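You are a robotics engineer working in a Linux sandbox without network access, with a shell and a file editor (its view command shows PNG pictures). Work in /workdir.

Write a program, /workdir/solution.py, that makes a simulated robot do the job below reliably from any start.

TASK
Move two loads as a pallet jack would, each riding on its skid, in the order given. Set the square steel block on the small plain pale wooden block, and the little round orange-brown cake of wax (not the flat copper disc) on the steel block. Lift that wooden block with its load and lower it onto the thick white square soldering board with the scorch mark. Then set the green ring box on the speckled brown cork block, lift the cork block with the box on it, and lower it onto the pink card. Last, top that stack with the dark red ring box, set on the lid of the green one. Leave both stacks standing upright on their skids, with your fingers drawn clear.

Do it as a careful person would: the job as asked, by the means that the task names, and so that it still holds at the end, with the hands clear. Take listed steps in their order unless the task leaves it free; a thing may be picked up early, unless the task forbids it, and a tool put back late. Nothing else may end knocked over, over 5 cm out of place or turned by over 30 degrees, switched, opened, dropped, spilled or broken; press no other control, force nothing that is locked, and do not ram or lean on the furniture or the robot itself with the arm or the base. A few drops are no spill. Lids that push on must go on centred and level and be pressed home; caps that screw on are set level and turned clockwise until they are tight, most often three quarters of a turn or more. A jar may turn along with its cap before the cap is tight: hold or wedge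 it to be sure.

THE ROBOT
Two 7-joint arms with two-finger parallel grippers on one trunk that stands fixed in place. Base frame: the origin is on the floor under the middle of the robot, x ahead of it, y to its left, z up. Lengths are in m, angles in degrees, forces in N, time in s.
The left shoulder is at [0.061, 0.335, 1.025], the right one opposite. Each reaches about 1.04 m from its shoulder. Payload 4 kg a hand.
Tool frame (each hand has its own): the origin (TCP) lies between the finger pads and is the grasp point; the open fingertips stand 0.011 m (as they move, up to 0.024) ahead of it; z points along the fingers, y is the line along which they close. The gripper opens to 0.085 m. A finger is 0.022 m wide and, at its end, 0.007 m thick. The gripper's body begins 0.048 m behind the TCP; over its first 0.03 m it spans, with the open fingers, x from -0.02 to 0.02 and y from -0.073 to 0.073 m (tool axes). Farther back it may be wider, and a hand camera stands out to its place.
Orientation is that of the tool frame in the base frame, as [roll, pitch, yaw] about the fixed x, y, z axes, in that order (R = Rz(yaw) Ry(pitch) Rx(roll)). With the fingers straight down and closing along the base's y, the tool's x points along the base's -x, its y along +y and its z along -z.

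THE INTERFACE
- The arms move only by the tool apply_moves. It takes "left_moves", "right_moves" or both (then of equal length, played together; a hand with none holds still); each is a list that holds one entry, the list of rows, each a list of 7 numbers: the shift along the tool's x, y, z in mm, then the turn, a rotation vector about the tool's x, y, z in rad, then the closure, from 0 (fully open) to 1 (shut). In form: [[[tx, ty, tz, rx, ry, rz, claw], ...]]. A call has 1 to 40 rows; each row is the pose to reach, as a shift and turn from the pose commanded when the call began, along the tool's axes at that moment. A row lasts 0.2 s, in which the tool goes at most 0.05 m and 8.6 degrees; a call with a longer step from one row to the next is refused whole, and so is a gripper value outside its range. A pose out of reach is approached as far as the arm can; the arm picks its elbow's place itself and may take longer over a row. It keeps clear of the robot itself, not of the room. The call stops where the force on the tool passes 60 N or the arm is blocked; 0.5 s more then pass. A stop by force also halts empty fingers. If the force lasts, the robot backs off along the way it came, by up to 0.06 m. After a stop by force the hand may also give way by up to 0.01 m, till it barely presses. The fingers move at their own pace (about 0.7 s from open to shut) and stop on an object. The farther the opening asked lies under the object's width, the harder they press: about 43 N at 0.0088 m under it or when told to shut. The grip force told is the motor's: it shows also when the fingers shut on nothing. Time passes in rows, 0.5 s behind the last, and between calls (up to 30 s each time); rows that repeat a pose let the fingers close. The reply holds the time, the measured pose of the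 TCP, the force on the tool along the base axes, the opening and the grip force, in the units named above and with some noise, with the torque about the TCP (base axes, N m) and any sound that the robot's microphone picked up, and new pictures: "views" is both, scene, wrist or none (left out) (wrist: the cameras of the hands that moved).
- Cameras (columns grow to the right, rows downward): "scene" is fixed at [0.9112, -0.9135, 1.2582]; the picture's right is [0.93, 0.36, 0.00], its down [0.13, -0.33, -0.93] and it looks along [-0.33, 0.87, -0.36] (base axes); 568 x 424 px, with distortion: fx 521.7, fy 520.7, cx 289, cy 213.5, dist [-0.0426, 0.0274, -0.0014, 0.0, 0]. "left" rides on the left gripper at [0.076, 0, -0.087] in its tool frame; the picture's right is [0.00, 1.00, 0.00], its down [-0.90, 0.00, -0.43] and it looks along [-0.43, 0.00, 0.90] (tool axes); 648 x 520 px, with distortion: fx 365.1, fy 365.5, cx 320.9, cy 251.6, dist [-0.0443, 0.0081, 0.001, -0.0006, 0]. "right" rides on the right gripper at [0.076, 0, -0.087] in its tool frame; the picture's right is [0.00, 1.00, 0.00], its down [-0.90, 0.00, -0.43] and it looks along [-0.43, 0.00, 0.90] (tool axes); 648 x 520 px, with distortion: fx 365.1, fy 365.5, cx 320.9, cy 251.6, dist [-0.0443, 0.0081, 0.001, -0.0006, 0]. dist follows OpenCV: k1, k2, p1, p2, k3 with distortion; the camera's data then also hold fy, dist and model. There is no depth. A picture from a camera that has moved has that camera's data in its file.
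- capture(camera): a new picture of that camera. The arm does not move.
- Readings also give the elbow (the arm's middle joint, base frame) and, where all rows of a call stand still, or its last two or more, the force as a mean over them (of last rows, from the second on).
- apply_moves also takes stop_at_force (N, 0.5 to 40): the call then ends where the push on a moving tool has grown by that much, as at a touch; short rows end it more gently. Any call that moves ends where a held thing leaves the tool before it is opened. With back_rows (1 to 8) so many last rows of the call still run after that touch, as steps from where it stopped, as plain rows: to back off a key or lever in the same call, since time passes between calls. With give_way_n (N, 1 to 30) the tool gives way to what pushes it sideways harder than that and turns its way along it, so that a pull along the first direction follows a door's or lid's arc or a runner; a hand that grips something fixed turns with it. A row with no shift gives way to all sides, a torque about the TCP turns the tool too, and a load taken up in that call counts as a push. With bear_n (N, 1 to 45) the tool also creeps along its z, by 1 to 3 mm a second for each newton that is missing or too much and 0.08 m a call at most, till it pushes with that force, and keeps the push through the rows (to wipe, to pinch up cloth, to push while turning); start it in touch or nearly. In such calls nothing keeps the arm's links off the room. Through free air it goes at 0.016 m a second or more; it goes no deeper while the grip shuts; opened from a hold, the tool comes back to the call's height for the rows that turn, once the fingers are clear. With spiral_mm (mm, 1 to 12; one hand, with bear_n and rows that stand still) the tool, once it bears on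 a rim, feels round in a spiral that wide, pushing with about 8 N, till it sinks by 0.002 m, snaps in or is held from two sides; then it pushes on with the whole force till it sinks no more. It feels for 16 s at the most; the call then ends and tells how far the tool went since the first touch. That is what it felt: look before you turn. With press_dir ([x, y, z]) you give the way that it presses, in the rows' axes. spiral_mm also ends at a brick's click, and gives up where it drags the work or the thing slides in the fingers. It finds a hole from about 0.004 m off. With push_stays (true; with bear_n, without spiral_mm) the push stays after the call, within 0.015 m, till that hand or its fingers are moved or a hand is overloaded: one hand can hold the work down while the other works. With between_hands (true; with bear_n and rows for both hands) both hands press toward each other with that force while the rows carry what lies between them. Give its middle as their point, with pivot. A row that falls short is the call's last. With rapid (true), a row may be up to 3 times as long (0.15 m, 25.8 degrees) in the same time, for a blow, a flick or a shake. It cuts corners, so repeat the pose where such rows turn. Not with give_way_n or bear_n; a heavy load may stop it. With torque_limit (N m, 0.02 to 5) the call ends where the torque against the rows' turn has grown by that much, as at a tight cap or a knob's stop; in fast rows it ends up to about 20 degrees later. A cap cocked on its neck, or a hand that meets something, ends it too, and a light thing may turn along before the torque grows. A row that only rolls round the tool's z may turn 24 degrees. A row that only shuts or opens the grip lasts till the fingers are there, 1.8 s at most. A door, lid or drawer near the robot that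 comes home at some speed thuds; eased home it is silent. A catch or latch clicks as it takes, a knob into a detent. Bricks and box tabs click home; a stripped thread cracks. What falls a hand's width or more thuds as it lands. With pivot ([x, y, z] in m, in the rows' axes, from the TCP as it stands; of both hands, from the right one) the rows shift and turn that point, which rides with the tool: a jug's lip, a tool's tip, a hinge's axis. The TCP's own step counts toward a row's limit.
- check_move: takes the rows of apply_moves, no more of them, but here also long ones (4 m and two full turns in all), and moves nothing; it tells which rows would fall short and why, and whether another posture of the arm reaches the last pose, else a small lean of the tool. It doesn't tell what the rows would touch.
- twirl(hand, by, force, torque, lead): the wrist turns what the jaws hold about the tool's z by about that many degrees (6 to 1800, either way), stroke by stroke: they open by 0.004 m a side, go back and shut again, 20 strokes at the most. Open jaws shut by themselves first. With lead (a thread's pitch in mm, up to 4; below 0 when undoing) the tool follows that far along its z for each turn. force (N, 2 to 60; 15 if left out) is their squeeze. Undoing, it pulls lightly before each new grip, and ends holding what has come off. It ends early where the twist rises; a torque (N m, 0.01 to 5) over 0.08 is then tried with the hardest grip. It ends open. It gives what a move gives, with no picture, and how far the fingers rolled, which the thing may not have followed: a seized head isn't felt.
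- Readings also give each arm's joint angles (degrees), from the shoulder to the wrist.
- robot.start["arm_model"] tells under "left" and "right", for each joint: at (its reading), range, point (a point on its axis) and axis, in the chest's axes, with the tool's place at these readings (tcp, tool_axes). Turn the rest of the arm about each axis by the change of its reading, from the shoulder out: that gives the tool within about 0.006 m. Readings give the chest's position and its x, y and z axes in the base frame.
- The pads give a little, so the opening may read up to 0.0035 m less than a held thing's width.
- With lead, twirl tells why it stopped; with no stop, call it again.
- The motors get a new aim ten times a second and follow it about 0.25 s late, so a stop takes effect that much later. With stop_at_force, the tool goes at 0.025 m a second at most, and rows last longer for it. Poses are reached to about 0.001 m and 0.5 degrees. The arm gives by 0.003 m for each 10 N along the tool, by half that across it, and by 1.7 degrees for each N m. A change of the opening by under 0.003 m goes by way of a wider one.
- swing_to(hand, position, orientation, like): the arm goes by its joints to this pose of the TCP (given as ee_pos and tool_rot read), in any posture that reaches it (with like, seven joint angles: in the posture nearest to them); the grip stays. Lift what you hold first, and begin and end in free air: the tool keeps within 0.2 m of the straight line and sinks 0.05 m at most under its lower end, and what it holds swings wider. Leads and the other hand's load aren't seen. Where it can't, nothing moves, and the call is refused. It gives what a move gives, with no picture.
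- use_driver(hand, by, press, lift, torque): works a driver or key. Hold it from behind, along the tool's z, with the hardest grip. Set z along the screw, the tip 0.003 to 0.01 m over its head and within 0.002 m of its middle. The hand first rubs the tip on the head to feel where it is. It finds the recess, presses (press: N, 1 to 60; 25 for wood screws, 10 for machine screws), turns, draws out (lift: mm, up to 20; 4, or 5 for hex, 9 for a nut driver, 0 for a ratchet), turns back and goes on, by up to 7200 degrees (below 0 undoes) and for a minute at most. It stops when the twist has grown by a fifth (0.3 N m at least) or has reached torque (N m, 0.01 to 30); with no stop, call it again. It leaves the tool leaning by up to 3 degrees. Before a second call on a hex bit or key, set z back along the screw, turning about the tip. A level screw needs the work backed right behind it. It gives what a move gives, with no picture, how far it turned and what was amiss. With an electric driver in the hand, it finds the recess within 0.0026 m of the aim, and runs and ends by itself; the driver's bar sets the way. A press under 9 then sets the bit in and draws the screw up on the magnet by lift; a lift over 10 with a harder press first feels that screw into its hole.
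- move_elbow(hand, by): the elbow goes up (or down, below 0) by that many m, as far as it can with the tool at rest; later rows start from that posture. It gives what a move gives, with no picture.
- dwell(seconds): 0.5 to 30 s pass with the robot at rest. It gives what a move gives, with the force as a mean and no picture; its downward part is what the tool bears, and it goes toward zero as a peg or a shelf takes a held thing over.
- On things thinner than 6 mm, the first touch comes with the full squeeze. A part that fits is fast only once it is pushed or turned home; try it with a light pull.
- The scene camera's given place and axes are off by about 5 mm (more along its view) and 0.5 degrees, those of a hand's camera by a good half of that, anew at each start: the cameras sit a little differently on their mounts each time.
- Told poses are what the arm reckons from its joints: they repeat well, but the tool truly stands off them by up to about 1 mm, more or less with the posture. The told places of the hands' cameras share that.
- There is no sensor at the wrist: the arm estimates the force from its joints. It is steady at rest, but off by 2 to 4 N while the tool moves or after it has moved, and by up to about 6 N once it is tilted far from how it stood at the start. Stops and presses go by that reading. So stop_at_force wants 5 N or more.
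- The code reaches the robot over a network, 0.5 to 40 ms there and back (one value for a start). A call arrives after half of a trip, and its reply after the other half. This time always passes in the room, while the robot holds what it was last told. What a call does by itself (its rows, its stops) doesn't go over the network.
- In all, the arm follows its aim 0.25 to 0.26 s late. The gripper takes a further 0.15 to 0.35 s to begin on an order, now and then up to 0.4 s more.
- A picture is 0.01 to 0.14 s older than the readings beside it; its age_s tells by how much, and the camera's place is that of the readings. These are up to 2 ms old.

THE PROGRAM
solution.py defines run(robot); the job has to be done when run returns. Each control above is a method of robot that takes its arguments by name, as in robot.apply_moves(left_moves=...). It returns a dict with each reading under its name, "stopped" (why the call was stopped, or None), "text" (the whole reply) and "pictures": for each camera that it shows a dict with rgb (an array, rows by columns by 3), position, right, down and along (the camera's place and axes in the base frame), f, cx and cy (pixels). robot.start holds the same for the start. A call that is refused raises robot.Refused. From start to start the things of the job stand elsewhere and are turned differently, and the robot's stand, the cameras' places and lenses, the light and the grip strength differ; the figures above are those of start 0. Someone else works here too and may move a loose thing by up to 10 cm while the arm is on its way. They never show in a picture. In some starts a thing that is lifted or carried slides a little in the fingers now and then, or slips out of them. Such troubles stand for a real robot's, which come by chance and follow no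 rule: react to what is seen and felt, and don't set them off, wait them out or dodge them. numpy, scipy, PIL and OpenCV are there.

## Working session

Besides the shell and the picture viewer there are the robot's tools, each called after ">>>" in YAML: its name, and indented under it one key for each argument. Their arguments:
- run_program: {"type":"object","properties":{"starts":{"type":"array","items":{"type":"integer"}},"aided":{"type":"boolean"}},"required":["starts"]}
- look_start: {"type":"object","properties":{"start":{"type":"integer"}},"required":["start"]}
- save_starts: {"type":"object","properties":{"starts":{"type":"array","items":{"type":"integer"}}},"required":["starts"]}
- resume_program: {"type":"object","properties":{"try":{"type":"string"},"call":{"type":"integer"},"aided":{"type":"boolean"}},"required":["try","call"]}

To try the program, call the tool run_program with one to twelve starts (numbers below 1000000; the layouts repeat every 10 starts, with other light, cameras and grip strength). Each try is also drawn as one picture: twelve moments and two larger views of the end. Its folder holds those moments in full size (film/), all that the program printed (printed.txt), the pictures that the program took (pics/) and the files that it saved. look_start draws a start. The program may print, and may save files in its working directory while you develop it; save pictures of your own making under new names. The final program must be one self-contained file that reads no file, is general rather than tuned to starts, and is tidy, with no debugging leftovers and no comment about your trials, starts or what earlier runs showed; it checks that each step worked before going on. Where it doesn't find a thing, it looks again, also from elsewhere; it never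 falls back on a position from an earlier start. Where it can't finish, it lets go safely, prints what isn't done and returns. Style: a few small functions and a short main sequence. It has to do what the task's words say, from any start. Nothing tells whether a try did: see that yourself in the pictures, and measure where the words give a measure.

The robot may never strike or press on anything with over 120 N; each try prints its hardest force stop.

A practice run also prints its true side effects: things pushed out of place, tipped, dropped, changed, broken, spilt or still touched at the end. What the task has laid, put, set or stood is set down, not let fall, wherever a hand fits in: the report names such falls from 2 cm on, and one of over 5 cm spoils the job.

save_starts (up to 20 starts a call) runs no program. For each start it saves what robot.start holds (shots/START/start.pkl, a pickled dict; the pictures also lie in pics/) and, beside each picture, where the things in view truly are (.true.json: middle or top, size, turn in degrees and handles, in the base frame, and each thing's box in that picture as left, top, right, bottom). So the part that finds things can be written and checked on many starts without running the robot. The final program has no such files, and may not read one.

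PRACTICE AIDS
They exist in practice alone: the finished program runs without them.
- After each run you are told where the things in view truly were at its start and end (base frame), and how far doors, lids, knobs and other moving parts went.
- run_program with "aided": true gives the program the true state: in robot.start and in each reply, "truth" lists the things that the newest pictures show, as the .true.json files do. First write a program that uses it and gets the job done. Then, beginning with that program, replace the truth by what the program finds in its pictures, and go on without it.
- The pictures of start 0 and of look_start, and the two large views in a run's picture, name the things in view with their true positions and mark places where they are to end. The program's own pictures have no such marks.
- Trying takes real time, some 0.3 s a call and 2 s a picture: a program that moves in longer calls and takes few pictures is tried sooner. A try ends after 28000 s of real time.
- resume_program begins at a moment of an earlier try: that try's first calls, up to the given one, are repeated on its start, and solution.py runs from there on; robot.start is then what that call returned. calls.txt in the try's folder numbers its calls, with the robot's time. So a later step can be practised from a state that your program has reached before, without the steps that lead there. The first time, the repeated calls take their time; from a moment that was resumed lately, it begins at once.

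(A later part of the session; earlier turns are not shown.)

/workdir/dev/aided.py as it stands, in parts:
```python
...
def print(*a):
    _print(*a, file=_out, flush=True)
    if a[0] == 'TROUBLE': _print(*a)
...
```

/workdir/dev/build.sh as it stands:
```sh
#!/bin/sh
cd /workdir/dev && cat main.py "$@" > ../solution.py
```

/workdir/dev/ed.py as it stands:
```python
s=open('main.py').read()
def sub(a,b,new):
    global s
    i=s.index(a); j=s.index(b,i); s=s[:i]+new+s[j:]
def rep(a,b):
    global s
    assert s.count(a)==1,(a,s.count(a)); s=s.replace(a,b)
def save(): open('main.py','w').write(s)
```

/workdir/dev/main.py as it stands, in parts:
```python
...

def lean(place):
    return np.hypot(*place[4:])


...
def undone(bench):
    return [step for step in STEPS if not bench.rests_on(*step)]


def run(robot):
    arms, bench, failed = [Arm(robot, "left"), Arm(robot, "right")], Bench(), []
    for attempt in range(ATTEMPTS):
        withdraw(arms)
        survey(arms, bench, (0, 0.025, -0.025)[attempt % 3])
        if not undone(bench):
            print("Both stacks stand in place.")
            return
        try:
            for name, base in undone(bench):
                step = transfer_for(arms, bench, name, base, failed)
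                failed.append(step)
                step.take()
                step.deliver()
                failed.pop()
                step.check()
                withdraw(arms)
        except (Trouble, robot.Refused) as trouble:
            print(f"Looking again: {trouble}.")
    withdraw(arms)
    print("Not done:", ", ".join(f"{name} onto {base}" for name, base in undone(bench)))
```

```bash
cat /tmp/bash_jobs.1000/bd17c115908e/stdout /tmp/bash_jobs.1000/bd17c115908e/stderr
```

```text
013_start53 16 missing [] ['lying wax xy-err [2.0, 0.0] yaw 96 lean 0 q 0.56 true tilt 91']
013_start53 26 missing [] ['lying wax xy-err [3.0, -1.0] yaw 98 lean 0 q 0.43 true tilt 91']
013_start53 35 missing [] ['lying wax xy-err [3.0, -1.0] yaw 95 lean 0 q 0.39 true tilt 91']
013_start53 45 missing [] ['wax xy-err [3.0, -5.0] yaw -0 lean 0 q 0.39 true tilt 91']
013_start53 57 missing [] []
013_start53 73 missing [] ['wax xy-err [1.0, 1.0] yaw -0 lean 10 q 1.02 true tilt 10']
013_start53 89 missing [] ['lying green xy-err [0.0, -3.0] yaw 260 lean 0 q 0.33 true tilt 90']
013_start53 101 missing [] []
013_start53 123 missing [] ['upturned red xy-err [1.0, 2.0] yaw 85 lean 0 q 0.46 true tilt 180']
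013_start53 135 missing [] ['lying red xy-err [7.0, 3.0] yaw 31 lean 0 q 0.57 true tilt 90']
013_start53 147 missing ['red'] []
013_start53 155 missing ['red'] []
013_start53 163 missing ['red'] []
013_start53 171 missing ['red'] []
013_start53 179 missing ['red'] []
013_start52 16 missing [] []
013_start52 32 missing [] ['wax xy-err [-1.0, 2.0] yaw 0 lean 12 q 0.93 true tilt 11']
013_start52 45 missing [] ['wax xy-err [-0.0, 2.0] yaw -0 lean 12 q 0.88 true tilt 11']
013_start52 58 missing [] ['wax xy-err [-0.0, 2.0] yaw 0 lean 12 q 1.13 true tilt 11']
013_start52 71 missing [] []
013_start52 81 missing [] []
013_start52 92 missing [] ['lying green xy-err [-4.0, -3.0] yaw 242 lean 0 q 0.40 true tilt 90']
013_start52 104 missing [] []
013_start52 121 missing [] []
013_start52 137 missing [] ['upturned red xy-err [-2.0, 2.0] yaw 74 lean 0 q 0.59 true tilt 180']
013_start52 149 missing [] ['lying red xy-err [2.0, 6.0] yaw 60 lean 0 q 0.52 true tilt 90']
013_start52 160 missing [] ['lying red xy-err [2.0, 7.0] yaw 60 lean 0 q 0.51 true tilt 90']
013_start52 171 missing [] ['lying red xy-err [1.0, 7.0] yaw 60 lean 0 q 0.50 true tilt 90']
013_start52 183 missing [] []
013_start52 197 missing [] []
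034_start501 12 missing [] ['lying green xy-err [-2.0, -2.0] yaw 236 lean 48 q 0.44 true tilt 43']
034_start501 24 missing [] ['lying green xy-err [-2.0, -2.0] yaw 238 lean 49 q 0.42 true tilt 43']
034_start501 35 missing [] ['lying green xy-err [-2.0, -2.0] yaw 237 lean 48 q 0.41 true tilt 43']
034_start501 54 missing [] ['lying green xy-err [-2.0, -1.0] yaw 236 lean 48 q 0.46 true tilt 43']
034_start501 63 missing [] ['lying green xy-err [-1.0, -1.0] yaw 237 lean 48 q 0.39 true tilt 43']
034_start501 72 missing [] ['lying green xy-err [-2.0, -2.0] yaw 237 lean 48 q 0.40 true tilt 43']
034_start501 81 missing [] ['lying green xy-err [-2.0, -1.0] yaw 236 lean 47 q 0.43 true tilt 43']
034_start501 93 missing [] []
034_start501 116 missing [] []
027_start403 22 missing [] []
027_start403 34 missing [] []
027_start403 55 missing [] ['green xy-err [-1.0, 1.0] yaw 80 lean 0 q 0.31 true tilt 6']
027_start403 65 missing [] ['green xy-err [-1.0, 2.0] yaw 81 lean 0 q 0.30 true tilt 6']
027_start403 77 missing [] []
027_start403 89 missing [] []
027_start403 112 missing [] []
029_start405 11 missing [] []
029_start405 33 missing [] []
029_start405 45 missing [] []
029_start405 56 missing [] []
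029_start405 84 missing [] []
021_start239 11 missing [] []
021_start239 21 missing [] []
021_start239 53 missing [] []
021_start239 72 missing [] []
```

```bash
cd /workdir/dev && ./build.sh hooks.py; cp main.py main_v7.py
```

```text
(no output)
```

>>> resume_program:
  try: "033_start501"
  call: 134
  aided: true

```text
start 501: the program ran to its end; ended at 821 s after 223 calls; force stops 0; side effects: none; picture: runs/035_start501/film.png
truly, at the start (base frame, m): steel bench block middle [0.542, 0.421, 0.862], turned 130.0 degrees; wooden block middle [0.671, 0.286, 0.861], turned -16.0 degrees; beeswax cake middle [0.825, 0.117, 0.86], turned -161.0 degrees; steel bench block top [0.542, 0.421, 0.872], turned 122.0 degrees; soldering board top [0.751, -0.065, 0.868], turned -90.0 degrees; ring box middle [0.653, -0.371, 0.865], turned 14.0 degrees; sanding block middle [0.53, 0.128, 0.868], turned 82.0 degrees; index card middle [0.553, -0.13, 0.854], turned -26.0 degrees; ring box middle [0.641, -0.508, 0.865], turned 85.0 degrees; green ring box lid middle [0.653, -0.371, 0.885], turned to -0.0 degrees (shut 0.0, open 95.0); copper blank middle [0.57, -0.41, 0.854], turned -90.0 degrees; small cup middle [0.736, 0.132, 0.866], turned -90.0 degrees; slate tile middle [0.742, -0.078, 0.855], turned -96.0 degrees; soldering board middle [0.751, -0.065, 0.862], turned -94.0 degrees; red ring box lid middle [0.641, -0.508, 0.885], turned to -0.0 degrees (shut 0.0, open 95.0); polishing point middle [0.759, 0.1, 0.86], turned -82.0 degrees
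truly, at the end (base frame, m): steel bench block middle [0.748, -0.063, 0.893], turned 86.0 degrees; wooden block middle [0.75, -0.063, 0.876], turned -4.0 degrees; beeswax cake middle [0.748, -0.062, 0.91], turned -150.0 degrees; steel bench block top [0.748, -0.063, 0.903], turned 78.0 degrees; soldering board top [0.751, -0.065, 0.868], turned -90.0 degrees; ring box middle [0.55, -0.134, 0.897], turned 159.0 degrees; sanding block middle [0.551, -0.136, 0.87], turned 159.0 degrees; index card middle [0.55, -0.135, 0.854], turned -21.0 degrees; ring box middle [0.552, -0.133, 0.933], turned 69.0 degrees; green ring box lid middle [0.55, -0.134, 0.917], turned to -0.0 degrees (shut 0.0, open 95.0); copper blank middle [0.57, -0.41, 0.854], turned -90.0 degrees; copper tongs middle [0.541, -0.645, 0.858], turned -90.0 degrees; tongs leg middle [0.56, -0.639, 0.858], turned to -0.0 degrees (shut 0.0, open 10.0); bottle cap middle [0.7, -0.705, 0.979], turned -90.0 degrees; quench bowl middle [0.76, -0.44, 0.878], turned -90.0 degrees; red ring box lid middle [0.552, -0.133, 0.953], turned to -0.0 degrees (shut 0.0, open 95.0)
truly, parts that move: green ring box lid turns from 0 (shut) to 95 (open) degrees: -0 at the start, -0 to -0 on the way, -0 at the end; red ring box lid turns from 0 (shut) to 95 (open) degrees: -0 at the start, -0 to 7.5 on the way, -0 at the end; tongs leg turns from 0 (shut) to 10 (open) degrees: -0 at the start, -0 to -0 on the way, -0 at the end; findings box catch turns from 0 (shut) to 80 (open) degrees: -0 at the start, -0 to -0 on the way, -0 at the end; igniter button slides from 0 (shut) to 5 (open) mm: -0 at the start, -0 to -0 on the way, -0 at the end; gas slider slides from 0 (shut) to 8 (open) mm: 0 at the start, 0 to 0 on the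 way, 0 at the end
Looking again: the steel has been set aside first.
Looking again: the wood has been set aside first.
Looking again: the green is not to be seen.
Both stacks stand in place.
```

>>> run_program:
  starts: [501,500,247,270]
  aided: true

```text
start 501: the program ran to its end; ended at 362 s after 180 calls; force stops 0; side effects: none; picture: runs/036_start501/film.png
truly, at the start (base frame, m): steel bench block middle [0.542, 0.421, 0.862], turned 130.0 degrees; wooden block middle [0.671, 0.286, 0.861], turned -16.0 degrees; beeswax cake middle [0.825, 0.117, 0.86], turned -161.0 degrees; steel bench block top [0.542, 0.421, 0.872], turned 122.0 degrees; soldering board top [0.751, -0.065, 0.868], turned -90.0 degrees; ring box middle [0.653, -0.371, 0.865], turned 14.0 degrees; sanding block middle [0.53, 0.128, 0.868], turned 82.0 degrees; index card middle [0.553, -0.13, 0.854], turned -26.0 degrees; ring box middle [0.641, -0.508, 0.865], turned 85.0 degrees; green ring box lid middle [0.653, -0.371, 0.885], turned to -0.0 degrees (shut 0.0, open 95.0); copper blank middle [0.57, -0.41, 0.854], turned -90.0 degrees; small cup middle [0.736, 0.132, 0.866], turned -90.0 degrees; slate tile middle [0.742, -0.078, 0.855], turned -96.0 degrees; soldering board middle [0.751, -0.065, 0.862], turned -94.0 degrees; red ring box lid middle [0.641, -0.508, 0.885], turned to -0.0 degrees (shut 0.0, open 95.0); polishing point middle [0.759, 0.1, 0.86], turned -82.0 degrees
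truly, at the end (base frame, m): steel bench block middle [0.749, -0.062, 0.893], turned 86.0 degrees; wooden block middle [0.749, -0.064, 0.876], turned -4.0 degrees; beeswax cake middle [0.749, -0.06, 0.91], turned -164.0 degrees; steel bench block top [0.749, -0.062, 0.903], turned 78.0 degrees; soldering board top [0.751, -0.065, 0.868], turned -90.0 degrees; ring box middle [0.552, -0.131, 0.897], turned 153.0 degrees; sanding block middle [0.555, -0.132, 0.87], turned 154.0 degrees; index card middle [0.553, -0.13, 0.854], turned -26.0 degrees; ring box middle [0.552, -0.129, 0.933], turned 63.0 degrees; green ring box lid middle [0.552, -0.131, 0.917], turned to -0.0 degrees (shut 0.0, open 95.0); copper blank middle [0.57, -0.41, 0.854], turned -90.0 degrees; red ring box lid middle [0.552, -0.129, 0.953], turned to -0.0 degrees (shut 0.0, open 95.0); copper tongs middle [0.541, -0.645, 0.858], turned -90.0 degrees; tongs leg middle [0.56, -0.639, 0.858], turned to -0.0 degrees (shut 0.0, open 10.0); quench bowl middle [0.76, -0.44, 0.878], turned -90.0 degrees; bottle cap middle [0.7, -0.705, 0.979], turned -90.0 degrees
truly, parts that move: green ring box lid turns from 0 (shut) to 95 (open) degrees: -0 at the start, -0 to -0 on the way, -0 at the end; red ring box lid turns from 0 (shut) to 95 (open) degrees: -0 at the start, -0 to 12.9 on the way, -0 at the end; tongs leg turns from 0 (shut) to 10 (open) degrees: -0 at the start, -0 to -0 on the way, -0 at the end; findings box catch turns from 0 (shut) to 80 (open) degrees: -0 at the start, -0 to -0 on the way, -0 at the end; igniter button slides from 0 (shut) to 5 (open) mm: -0 at the start, -0 to -0 on the way, -0 at the end; findings box lid turns from 0 (shut) to 100 (open) degrees: -0 at the start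, -0 to -0 on the way, -0 at the end
Looking again: the steel is not as it should be.
Both stacks stand in place.

start 500: the program ran to its end; ended at 389 s after 188 calls; force stops 0; side effects: none; picture: runs/036_start500/film.png
truly, at the start (base frame, m): steel bench block middle [0.587, 0.345, 0.862], turned 95.0 degrees; wooden block middle [0.591, 0.185, 0.861], turned -126.0 degrees; beeswax cake middle [0.822, 0.195, 0.86], turned -64.0 degrees; steel bench block top [0.587, 0.345, 0.872], turned 87.0 degrees; soldering board top [0.801, -0.065, 0.868], turned -90.0 degrees; ring box middle [0.6, -0.149, 0.865], turned 140.0 degrees; sanding block middle [0.599, 0.03, 0.868], turned 23.0 degrees; index card middle [0.78, -0.305, 0.854], turned -3.0 degrees; ring box middle [0.615, -0.457, 0.865], turned 159.0 degrees; green ring box lid middle [0.6, -0.149, 0.885], turned to -0.0 degrees (shut 0.0, open 95.0); red ring box lid middle [0.615, -0.457, 0.885], turned to -0.0 degrees (shut 0.0, open 95.0); small cup middle [0.786, 0.132, 0.866], turned -90.0 degrees
truly, at the end (base frame, m): steel bench block middle [0.8, -0.064, 0.893], turned -4.0 degrees; wooden block middle [0.802, -0.064, 0.876], turned 176.0 degrees; beeswax cake middle [0.8, -0.064, 0.91], turned -127.0 degrees; steel bench block top [0.8, -0.064, 0.903], turned -12.0 degrees; soldering board top [0.801, -0.065, 0.868], turned -90.0 degrees; ring box middle [0.781, -0.303, 0.897], turned 87.0 degrees; sanding block middle [0.78, -0.303, 0.87], turned -2.0 degrees; index card middle [0.78, -0.305, 0.854], turned -3.0 degrees; ring box middle [0.78, -0.303, 0.933], turned 87.0 degrees; green ring box lid middle [0.781, -0.303, 0.917], turned to -0.0 degrees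 (shut 0.0, open 95.0); copper blank middle [0.62, -0.41, 0.854], turned -90.0 degrees; red ring box lid middle [0.78, -0.303, 0.953], turned to -0.0 degrees (shut 0.0, open 95.0); copper tongs middle [0.591, -0.645, 0.858], turned -90.0 degrees; tongs leg middle [0.61, -0.639, 0.858], turned to -0.0 degrees (shut 0.0, open 10.0); quench bowl middle [0.81, -0.44, 0.878], turned -90.0 degrees
truly, parts that move: green ring box lid turns from 0 (shut) to 95 (open) degrees: -0 at the start, -0 to -0 on the way, -0 at the end; red ring box lid turns from 0 (shut) to 95 (open) degrees: -0 at the start, -0 to 0.2 on the way, -0 at the end; tongs leg turns from 0 (shut) to 10 (open) degrees: -0 at the start, -0 to -0 on the way, -0 at the end; findings box catch turns from 0 (shut) to 80 (open) degrees: -0 at the start, -0 to -0 on the way, -0 at the end; igniter button slides from 0 (shut) to 5 (open) mm: -0 at the start, -0 to -0 on the way, -0 at the end; findings box lid turns from 0 (shut) to 100 (open) degrees: -0 at the start, -0 to -0 on the way, -0 at the end
Looking again: the steel is not as it should be.
Both stacks stand in place.

start 247: the program ran to its end; ended at 374 s after 187 calls; force stops 0; side effects: none; picture: runs/036_start247/film.png
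truly, at the start (base frame, m): steel bench block middle [0.523, 0.316, 0.862], turned -170.0 degrees; wooden block middle [0.665, 0.284, 0.861], turned 37.0 degrees; beeswax cake middle [0.655, 0.117, 0.86], turned -17.0 degrees; steel bench block top [0.523, 0.316, 0.872], turned -178.0 degrees; soldering board top [0.751, -0.065, 0.868], turned -90.0 degrees; ring box middle [0.583, -0.007, 0.865], turned -88.0 degrees; sanding block middle [0.544, 0.098, 0.868], turned -152.0 degrees; index card middle [0.651, -0.293, 0.856], turned -160.0 degrees; ring box middle [0.523, -0.095, 0.865], turned 165.0 degrees; green ring box lid middle [0.583, -0.007, 0.885], turned to -0.0 degrees (shut 0.0, open 95.0); red ring box lid middle [0.523, -0.095, 0.885], turned to -0.0 degrees (shut 0.0, open 95.0); copper blank middle [0.57, -0.41, 0.854], turned -90.0 degrees; slate tile middle [0.742, -0.078, 0.855], turned -96.0 degrees; soldering board middle [0.751, -0.065, 0.862], turned -94.0 degrees; small cup middle [0.736, 0.132, 0.866], turned -90.0 degrees
truly, at the end (base frame, m): steel bench block middle [0.751, -0.064, 0.893], turned 177.0 degrees; wooden block middle [0.75, -0.065, 0.876], turned -4.0 degrees; beeswax cake middle [0.75, -0.062, 0.91], turned -51.0 degrees; steel bench block top [0.751, -0.064, 0.903], turned 169.0 degrees; soldering board top [0.751, -0.065, 0.868], turned -90.0 degrees; ring box middle [0.651, -0.293, 0.898], turned -70.0 degrees; sanding block middle [0.65, -0.295, 0.871], turned -161.0 degrees; index card middle [0.651, -0.295, 0.856], turned -162.0 degrees; ring box middle [0.65, -0.294, 0.934], turned -160.0 degrees; green ring box lid middle [0.651, -0.294, 0.918], turned to -0.0 degrees (shut 0.0, open 95.0); red ring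 box lid middle [0.65, -0.294, 0.954], turned to -0.0 degrees (shut 0.0, open 95.0); copper blank middle [0.57, -0.41, 0.854], turned -90.0 degrees; copper tongs middle [0.541, -0.645, 0.858], turned -90.0 degrees; tongs leg middle [0.56, -0.639, 0.858], turned to -0.0 degrees (shut 0.0, open 10.0); quench bowl middle [0.76, -0.44, 0.878], turned -90.0 degrees
truly, parts that move: green ring box lid turns from 0 (shut) to 95 (open) degrees: -0 at the start, -0 to -0 on the way, -0 at the end; red ring box lid turns from 0 (shut) to 95 (open) degrees: -0 at the start, -0 to -0 on the way, -0 at the end; findings box catch turns from 0 (shut) to 80 (open) degrees: -0 at the start, -0 to -0 on the way, -0 at the end; findings box lid turns from 0 (shut) to 100 (open) degrees: -0 at the start, -0 to -0 on the way, -0 at the end; igniter button slides from 0 (shut) to 5 (open) mm: -0 at the start, -0 to -0 on the way, -0 at the end; tongs leg turns from 0 (shut) to 10 (open) degrees: -0 at the start, -0 to -0 on the way, -0 at the end
Looking again: the steel is not as it should be.
Both stacks stand in place.

start 270: the program ran to its end; ended at 336 s after 164 calls; force stops 0; side effects: none; picture: runs/036_start270/film.png
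truly, at the start (base frame, m): steel bench block middle [0.587, 0.345, 0.862], turned 95.0 degrees; wooden block middle [0.591, 0.185, 0.861], turned -126.0 degrees; beeswax cake middle [0.822, 0.195, 0.86], turned -64.0 degrees; steel bench block top [0.587, 0.345, 0.872], turned 87.0 degrees; soldering board top [0.801, -0.065, 0.868], turned -90.0 degrees; ring box middle [0.6, -0.149, 0.865], turned 140.0 degrees; sanding block middle [0.599, 0.03, 0.868], turned 23.0 degrees; index card middle [0.78, -0.305, 0.854], turned -3.0 degrees; ring box middle [0.615, -0.457, 0.865], turned 159.0 degrees; green ring box lid middle [0.6, -0.149, 0.885], turned to -0.0 degrees (shut 0.0, open 95.0); red ring box lid middle [0.615, -0.457, 0.885], turned to -0.0 degrees (shut 0.0, open 95.0); small cup middle [0.786, 0.132, 0.866], turned -90.0 degrees
truly, at the end (base frame, m): steel bench block middle [0.805, -0.065, 0.893], turned -4.0 degrees; wooden block middle [0.803, -0.067, 0.876], turned 176.0 degrees; beeswax cake middle [0.805, -0.065, 0.91], turned -127.0 degrees; steel bench block top [0.805, -0.065, 0.903], turned -12.0 degrees; soldering board top [0.801, -0.065, 0.868], turned -90.0 degrees; ring box middle [0.779, -0.31, 0.897], turned 87.0 degrees; sanding block middle [0.78, -0.308, 0.87], turned -2.0 degrees; index card middle [0.78, -0.305, 0.854], turned -3.0 degrees; ring box middle [0.779, -0.311, 0.933], turned 86.0 degrees; green ring box lid middle [0.779, -0.31, 0.917], turned to -0.0 degrees (shut 0.0, open 95.0); copper blank middle [0.62, -0.41, 0.854], turned -90.0 degrees; red ring box lid middle [0.779, -0.311, 0.953], turned to -0.0 degrees (shut 0.0, open 95.0); copper tongs middle [0.591, -0.645, 0.858], turned -90.0 degrees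; tongs leg middle [0.61, -0.639, 0.858], turned to -0.0 degrees (shut 0.0, open 10.0); bottle cap middle [0.75, -0.705, 0.979], turned -90.0 degrees; quench bowl middle [0.81, -0.44, 0.878], turned -90.0 degrees
truly, parts that move: green ring box lid turns from 0 (shut) to 95 (open) degrees: -0 at the start, -0 to -0 on the way, -0 at the end; red ring box lid turns from 0 (shut) to 95 (open) degrees: -0 at the start, -0 to -0 on the way, -0 at the end; tongs leg turns from 0 (shut) to 10 (open) degrees: -0 at the start, -0 to -0 on the way, -0 at the end; findings box catch turns from 0 (shut) to 80 (open) degrees: -0 at the start, -0 to -0 on the way, -0 at the end; findings box lid turns from 0 (shut) to 100 (open) degrees: -0 at the start, -0 to -0 on the way, -0 at the end; gas slider slides from 0 (shut) to 8 (open) mm: 0 at the start, 0 to 0 on the way, 0 at the end; igniter button slides from 0 (shut) to 5 (open) mm: -0 at the start, -0 to -0 on the way, -0 at the end
Both stacks stand in place.
```

```bash
cd /workdir/runs; for d in 036_start501 036_start500 036_start247; do echo == $d; grep -B3 -A9 TROUBLE $d/debug.txt | grep -v "   move" | cut -c1-150; grep "found steel" $d/debug.txt | head -2; done; echo; grep -v "   move\|grade" 035_start501/debug.txt | grep -v "found \(red\|card\|slate\|wax\|board\|cork\)" | cut -c1-170 | head -60
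```

```text
== 036_start501
  60.5   grade 8 steel 0.63 upd err [0.1 0.9 0.5] 0
  62.3   grade 9 steel -0.00  err [-86.9  22.9   0.5] 1
  62.3 TROUBLE the steel is not as it should be
  42.3    found steel [ 0.542  0.423  0.872 40.171  0.     0.   ] q 0.55 err [-0.4  1.6  0.5] 0
  89.3    found steel [ 0.629  0.401  0.872 38.51   0.     0.   ] q 0.61 err [0.2 1.8 0.5] -0
== 036_start500
  74.3   grade 8 steel 0.53 upd err [0.8 0.1 0.5] 0
  76.2   grade 9 steel 0.01  err [-51.2  -7.9   0.5] 0
  76.2 TROUBLE the steel is not as it should be
  42.0    found steel [0.587 0.344 0.872 5.    0.    0.   ] q 0.59 err [ 0.  -1.1  0.5] 0
 101.8    found steel [0.638 0.353 0.872 4.747 0.    0.   ] q 0.58 err [-0.5 -0.4  0.5] -0
== 036_start247
  60.4   grade 8 steel 0.55 upd err [1.  0.7 0.5] -0
  62.3   grade 9 steel 0.00  err [-26.  -80.3   0.5] -2
  62.3 TROUBLE the steel is not as it should be
  42.6    found steel [ 0.524  0.318  0.872 10.     0.     0.   ] q 0.59 err [1.3 1.7 0.5] 0
  88.5    found steel [ 0.553  0.405  0.872 12.062  0.     0.   ] q 0.69 err [0.7 2.  0.5] 0

 309.0   FIND green 0.22 [ 0.523 -0.062  0.896 47.264  2.367 -5.007]
 309.0   FIND card 0.38 [  0.552  -0.129   0.86  154.397   3.573  -8.642]
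 309.0 LOCATE 0 43 s missing ['green'] undone ['steel', 'green', 'cork', 'red']
 309.0    found steel [ 0.75  -0.061  0.903 85.513  0.     0.   ] q 0.52 err [-0.2  1.5  0.5] -0
 309.0    found wood [  0.75   -0.07    0.884 175.984   0.      0.   ] q 0.11 err [-0.9 -5.   0. ] -0
 309.0 PLAN ['steel', 'wax'] None right 0.085 [ 0.746 -0.06   0.908 -4.487 30.   ] [ 0.589  0.136  0.877 30.    30.   ]
 348.1    grip 0.0520 0.0641 27.8 [-1.0, 0.3, 0.2]
 376.0    grip 0.0853 0.0851 0.1 [-1.6, 2.6, 1.1]
 378.8 TROUBLE the steel has been set aside first
 407.3   FIND green 0.20 [ 0.965 -0.239  0.924  0.438  0.     0.   ]
 407.3   FIND lying green 0.21 [ 0.523 -0.059  0.912 46.933 -3.797  0.807]
 407.3   SEAM lying green -0.090
 407.3   SEAM lying green 0.010
 407.3   SEAM lying green 0.004
 407.3   SEAM lying green 0.043
 407.3   SEAM lying green -0.090
 407.3   FIND wood 0.42 [  0.75   -0.069   0.884 176.094   0.      0.   ]
 407.3 LOCATE 12 47 s missing ['green'] undone ['steel', 'green', 'cork', 'red']
 407.3    found lying green [  0.532  -0.05    0.901 236.35   26.304 -40.227] q 0.45 err [ 9.2 12.9 -3.4] -81 TILT 43
 407.3    found steel [  0.593   0.14    0.872 120.684   0.      0.   ] q 0.56 err [0.4 1.7 0.5] 1
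 407.3    found wood [  0.751  -0.063   0.884 175.984   0.      0.   ] q 0.60 err [-0.2  1.6  0. ] -0
 407.3 PLAN ['wood'] None right 0.085 [ 0.748 -0.063  0.891 -4.016 30.   ] [ 0.59  -0.298  0.876  0.    30.   ]
 445.8    grip 0.0580 0.07 27.7 [-0.7, -0.7, -1.8]
 458.6    grip 0.0853 0.0851 0.1 [-2.9, 2.0, 0.0]
 461.0 TROUBLE the wood has been set aside first
 488.8   FIND green 0.26 [ 0.523 -0.062  0.899 47.234  3.354 -4.594]
 488.8   FIND lying green 0.25 [  0.515  -0.071   0.906  55.31    5.755 -12.154]
 488.8   SEAM lying green 0.018
 488.8   SEAM lying green -0.002
 488.8   SEAM lying green 0.009
 488.8   SEAM lying green -0.012
 488.8   SEAM green -0.003
 488.8 LOCATE 24 34 s missing ['green'] undone ['steel', 'wood', 'green', 'cork', 'red']
 488.8    found steel [  0.593   0.14    0.872 120.171   0.      0.   ] q 0.51 err [0.4 1.9 0.5] 0
 488.8    found wood [  0.593  -0.297   0.869 179.453   0.      0.   ] q 0.50 err [-0.7 -0.4  0. ] -1
 488.8 PLAN ['steel', 'wax'] wood right 0.085 [ 0.591  0.139  0.877 30.171 20.   ] [ 0.591 -0.297  0.893 -0.547 20.   ]
 528.6    grip 0.0520 0.0641 27.3 [0.2, 2.5, 0.3]
 572.3    grip 0.0853 0.0851 0.1 [-1.2, 2.5, 0.4]
 579.3 PLAN ['wood', 'steel', 'wax'] board right 0.085 [ 0.591 -0.297  0.876 -0.547 30.   ] [ 0.748 -0.064  0.891 -4.035 30.   ]
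 587.6    grip 0.0580 0.07 27.9 [0.0, 3.0, -0.8]
 617.2    grip 0.0853 0.0851 0.1 [0.6, 1.4, 0.5]
 626.1 TROUBLE the green is not to be seen
 647.7   FIND lying green 0.18 [  0.525  -0.067   0.89  145.538  -3.73   -4.722]
 647.7   SEAM green 0.054
 647.7 LOCATE 42 31 s missing [] undone ['green', 'cork', 'red']
 647.7    found green [ 0.519 -0.064  0.889 55.758  0.     0.   ] q 0.38 err [ 0.4  1.  -2. ] 1
 647.7    found steel [ 0.748 -0.062  0.903 85.623  0.     0.   ] q 0.53 err [0.2 1.4 0.5] -0
 647.7    found wood [  0.751  -0.062   0.884 175.965   0.      0.   ] q 0.44 err [0.8 1.2 0. ] -0
 647.7 PLAN ['green'] cork right 0.074 [ 0.519 -0.065  0.883 55.758  5.   ] [ 0.538  0.02   0.913 25.895  5.   ]
 686.4    grip 0.0440 0.0501 22.0 [0.4, 1.0, -1.8]
 698.9    grip 0.0740 0.0739 0.1 [-1.2, 1.6, 1.2]
 701.7 LID
 702.9    grip 0.0100 0.0092 0.1 [0.4, 4.0, -0.1]
 717.5 PLAN ['cork', 'green'] card left 0.085 [  0.538   0.022   0.889 -64.105  15.   ] [  0.548  -0.134   0.891 -20.543  15.   ]
 728.2    grip 0.0525 0.0619 24.5 [0.2, 1.5, 3.2]
 749.1    grip 0.0853 0.0851 0.0 [-0.3, 2.3, 1.9]
 758.7 PLAN ['red'] green right 0.074 [ 0.64  -0.508  0.883 -5.219  5.   ] [  0.549  -0.132   0.951 -20.98    5.   ]
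 766.4    grip 0.0440 0.0496 21.7 [-0.8, 0.9, -1.7]
 782.5    grip 0.0740 0.0739 0.1 [-1.2, 0.7, -1.0]
 785.5 LID
```

```bash
cd /workdir/dev && cat > e94.py <<'EOF'
from ed import *
rep('''    print("Not done:", ", ".join(f"{name} onto {base}" for name, base in undone(bench)))''',
'''    print("Not done:", ", ".join(f"{name} onto {base}" for name, base in undone(bench)) or "the final check")''')
rep('''def lean(place):
''','''def lean(place):
    """About how far the thing is off level."""
''')
save()
EOF
python3 e94.py; awk 'length>120' main.py; ./build.sh; cmp main.py ../solution.py && cp main.py main_v8.py && wc -l main.py; sed -n 378,402p main.py
```

```text
862 main.py
            shade = (view.sample(view.shade, points) * weight).reshape(len(bands), 4, -1).sum(2)
            crease = np.abs(shade[4:-4] - (shade[8:] + shade[:-8]) / 2)
            total, seen = total + (crease[-4:].max(0) - crease[:4].max(0)).sum(), seen + weight.sum()
        return total / seen


def how_it_fell(name, worth, place, views, covers):
    """Name, worth and place of a thing that has shifted, and so may no longer be upright."""
    lying = Fit("lying " + name, views, covers)
    if name in BOXES:
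        at = lying.find()[1]
        leaning = map(lying.tumble, tipped(at) if worth < SURE else [])
        at = max([at, *(found for found in leaning if abs(lying.seam(found)) > 0.025)], key=lying.quality)
    else:
        tries = [lying.slide(np.r_[place[:2], place[2] + 0.003, yaw, 0, 0]) for yaw in range(0, 180, 15)]
        at = lying.tumble(max(tries, key=lying.quality))
    if (other := lying.quality(at)) > worth + 0.05:
        return lying.name, other, at + [0, 0, 0, 180 * (name in BOXES and lying.seam(at) < 0), 0, 0]
    # A slanting top or a very dark seam is a lid ajar, not a box on its head.
    if name in BOXES and lean(place) < 9 and -0.075 < Fit(name, views, covers).seam(place) < -0.018:
        return "upturned " + name, worth, place
    return name, worth, place


def clutter(views, solids, front):
```

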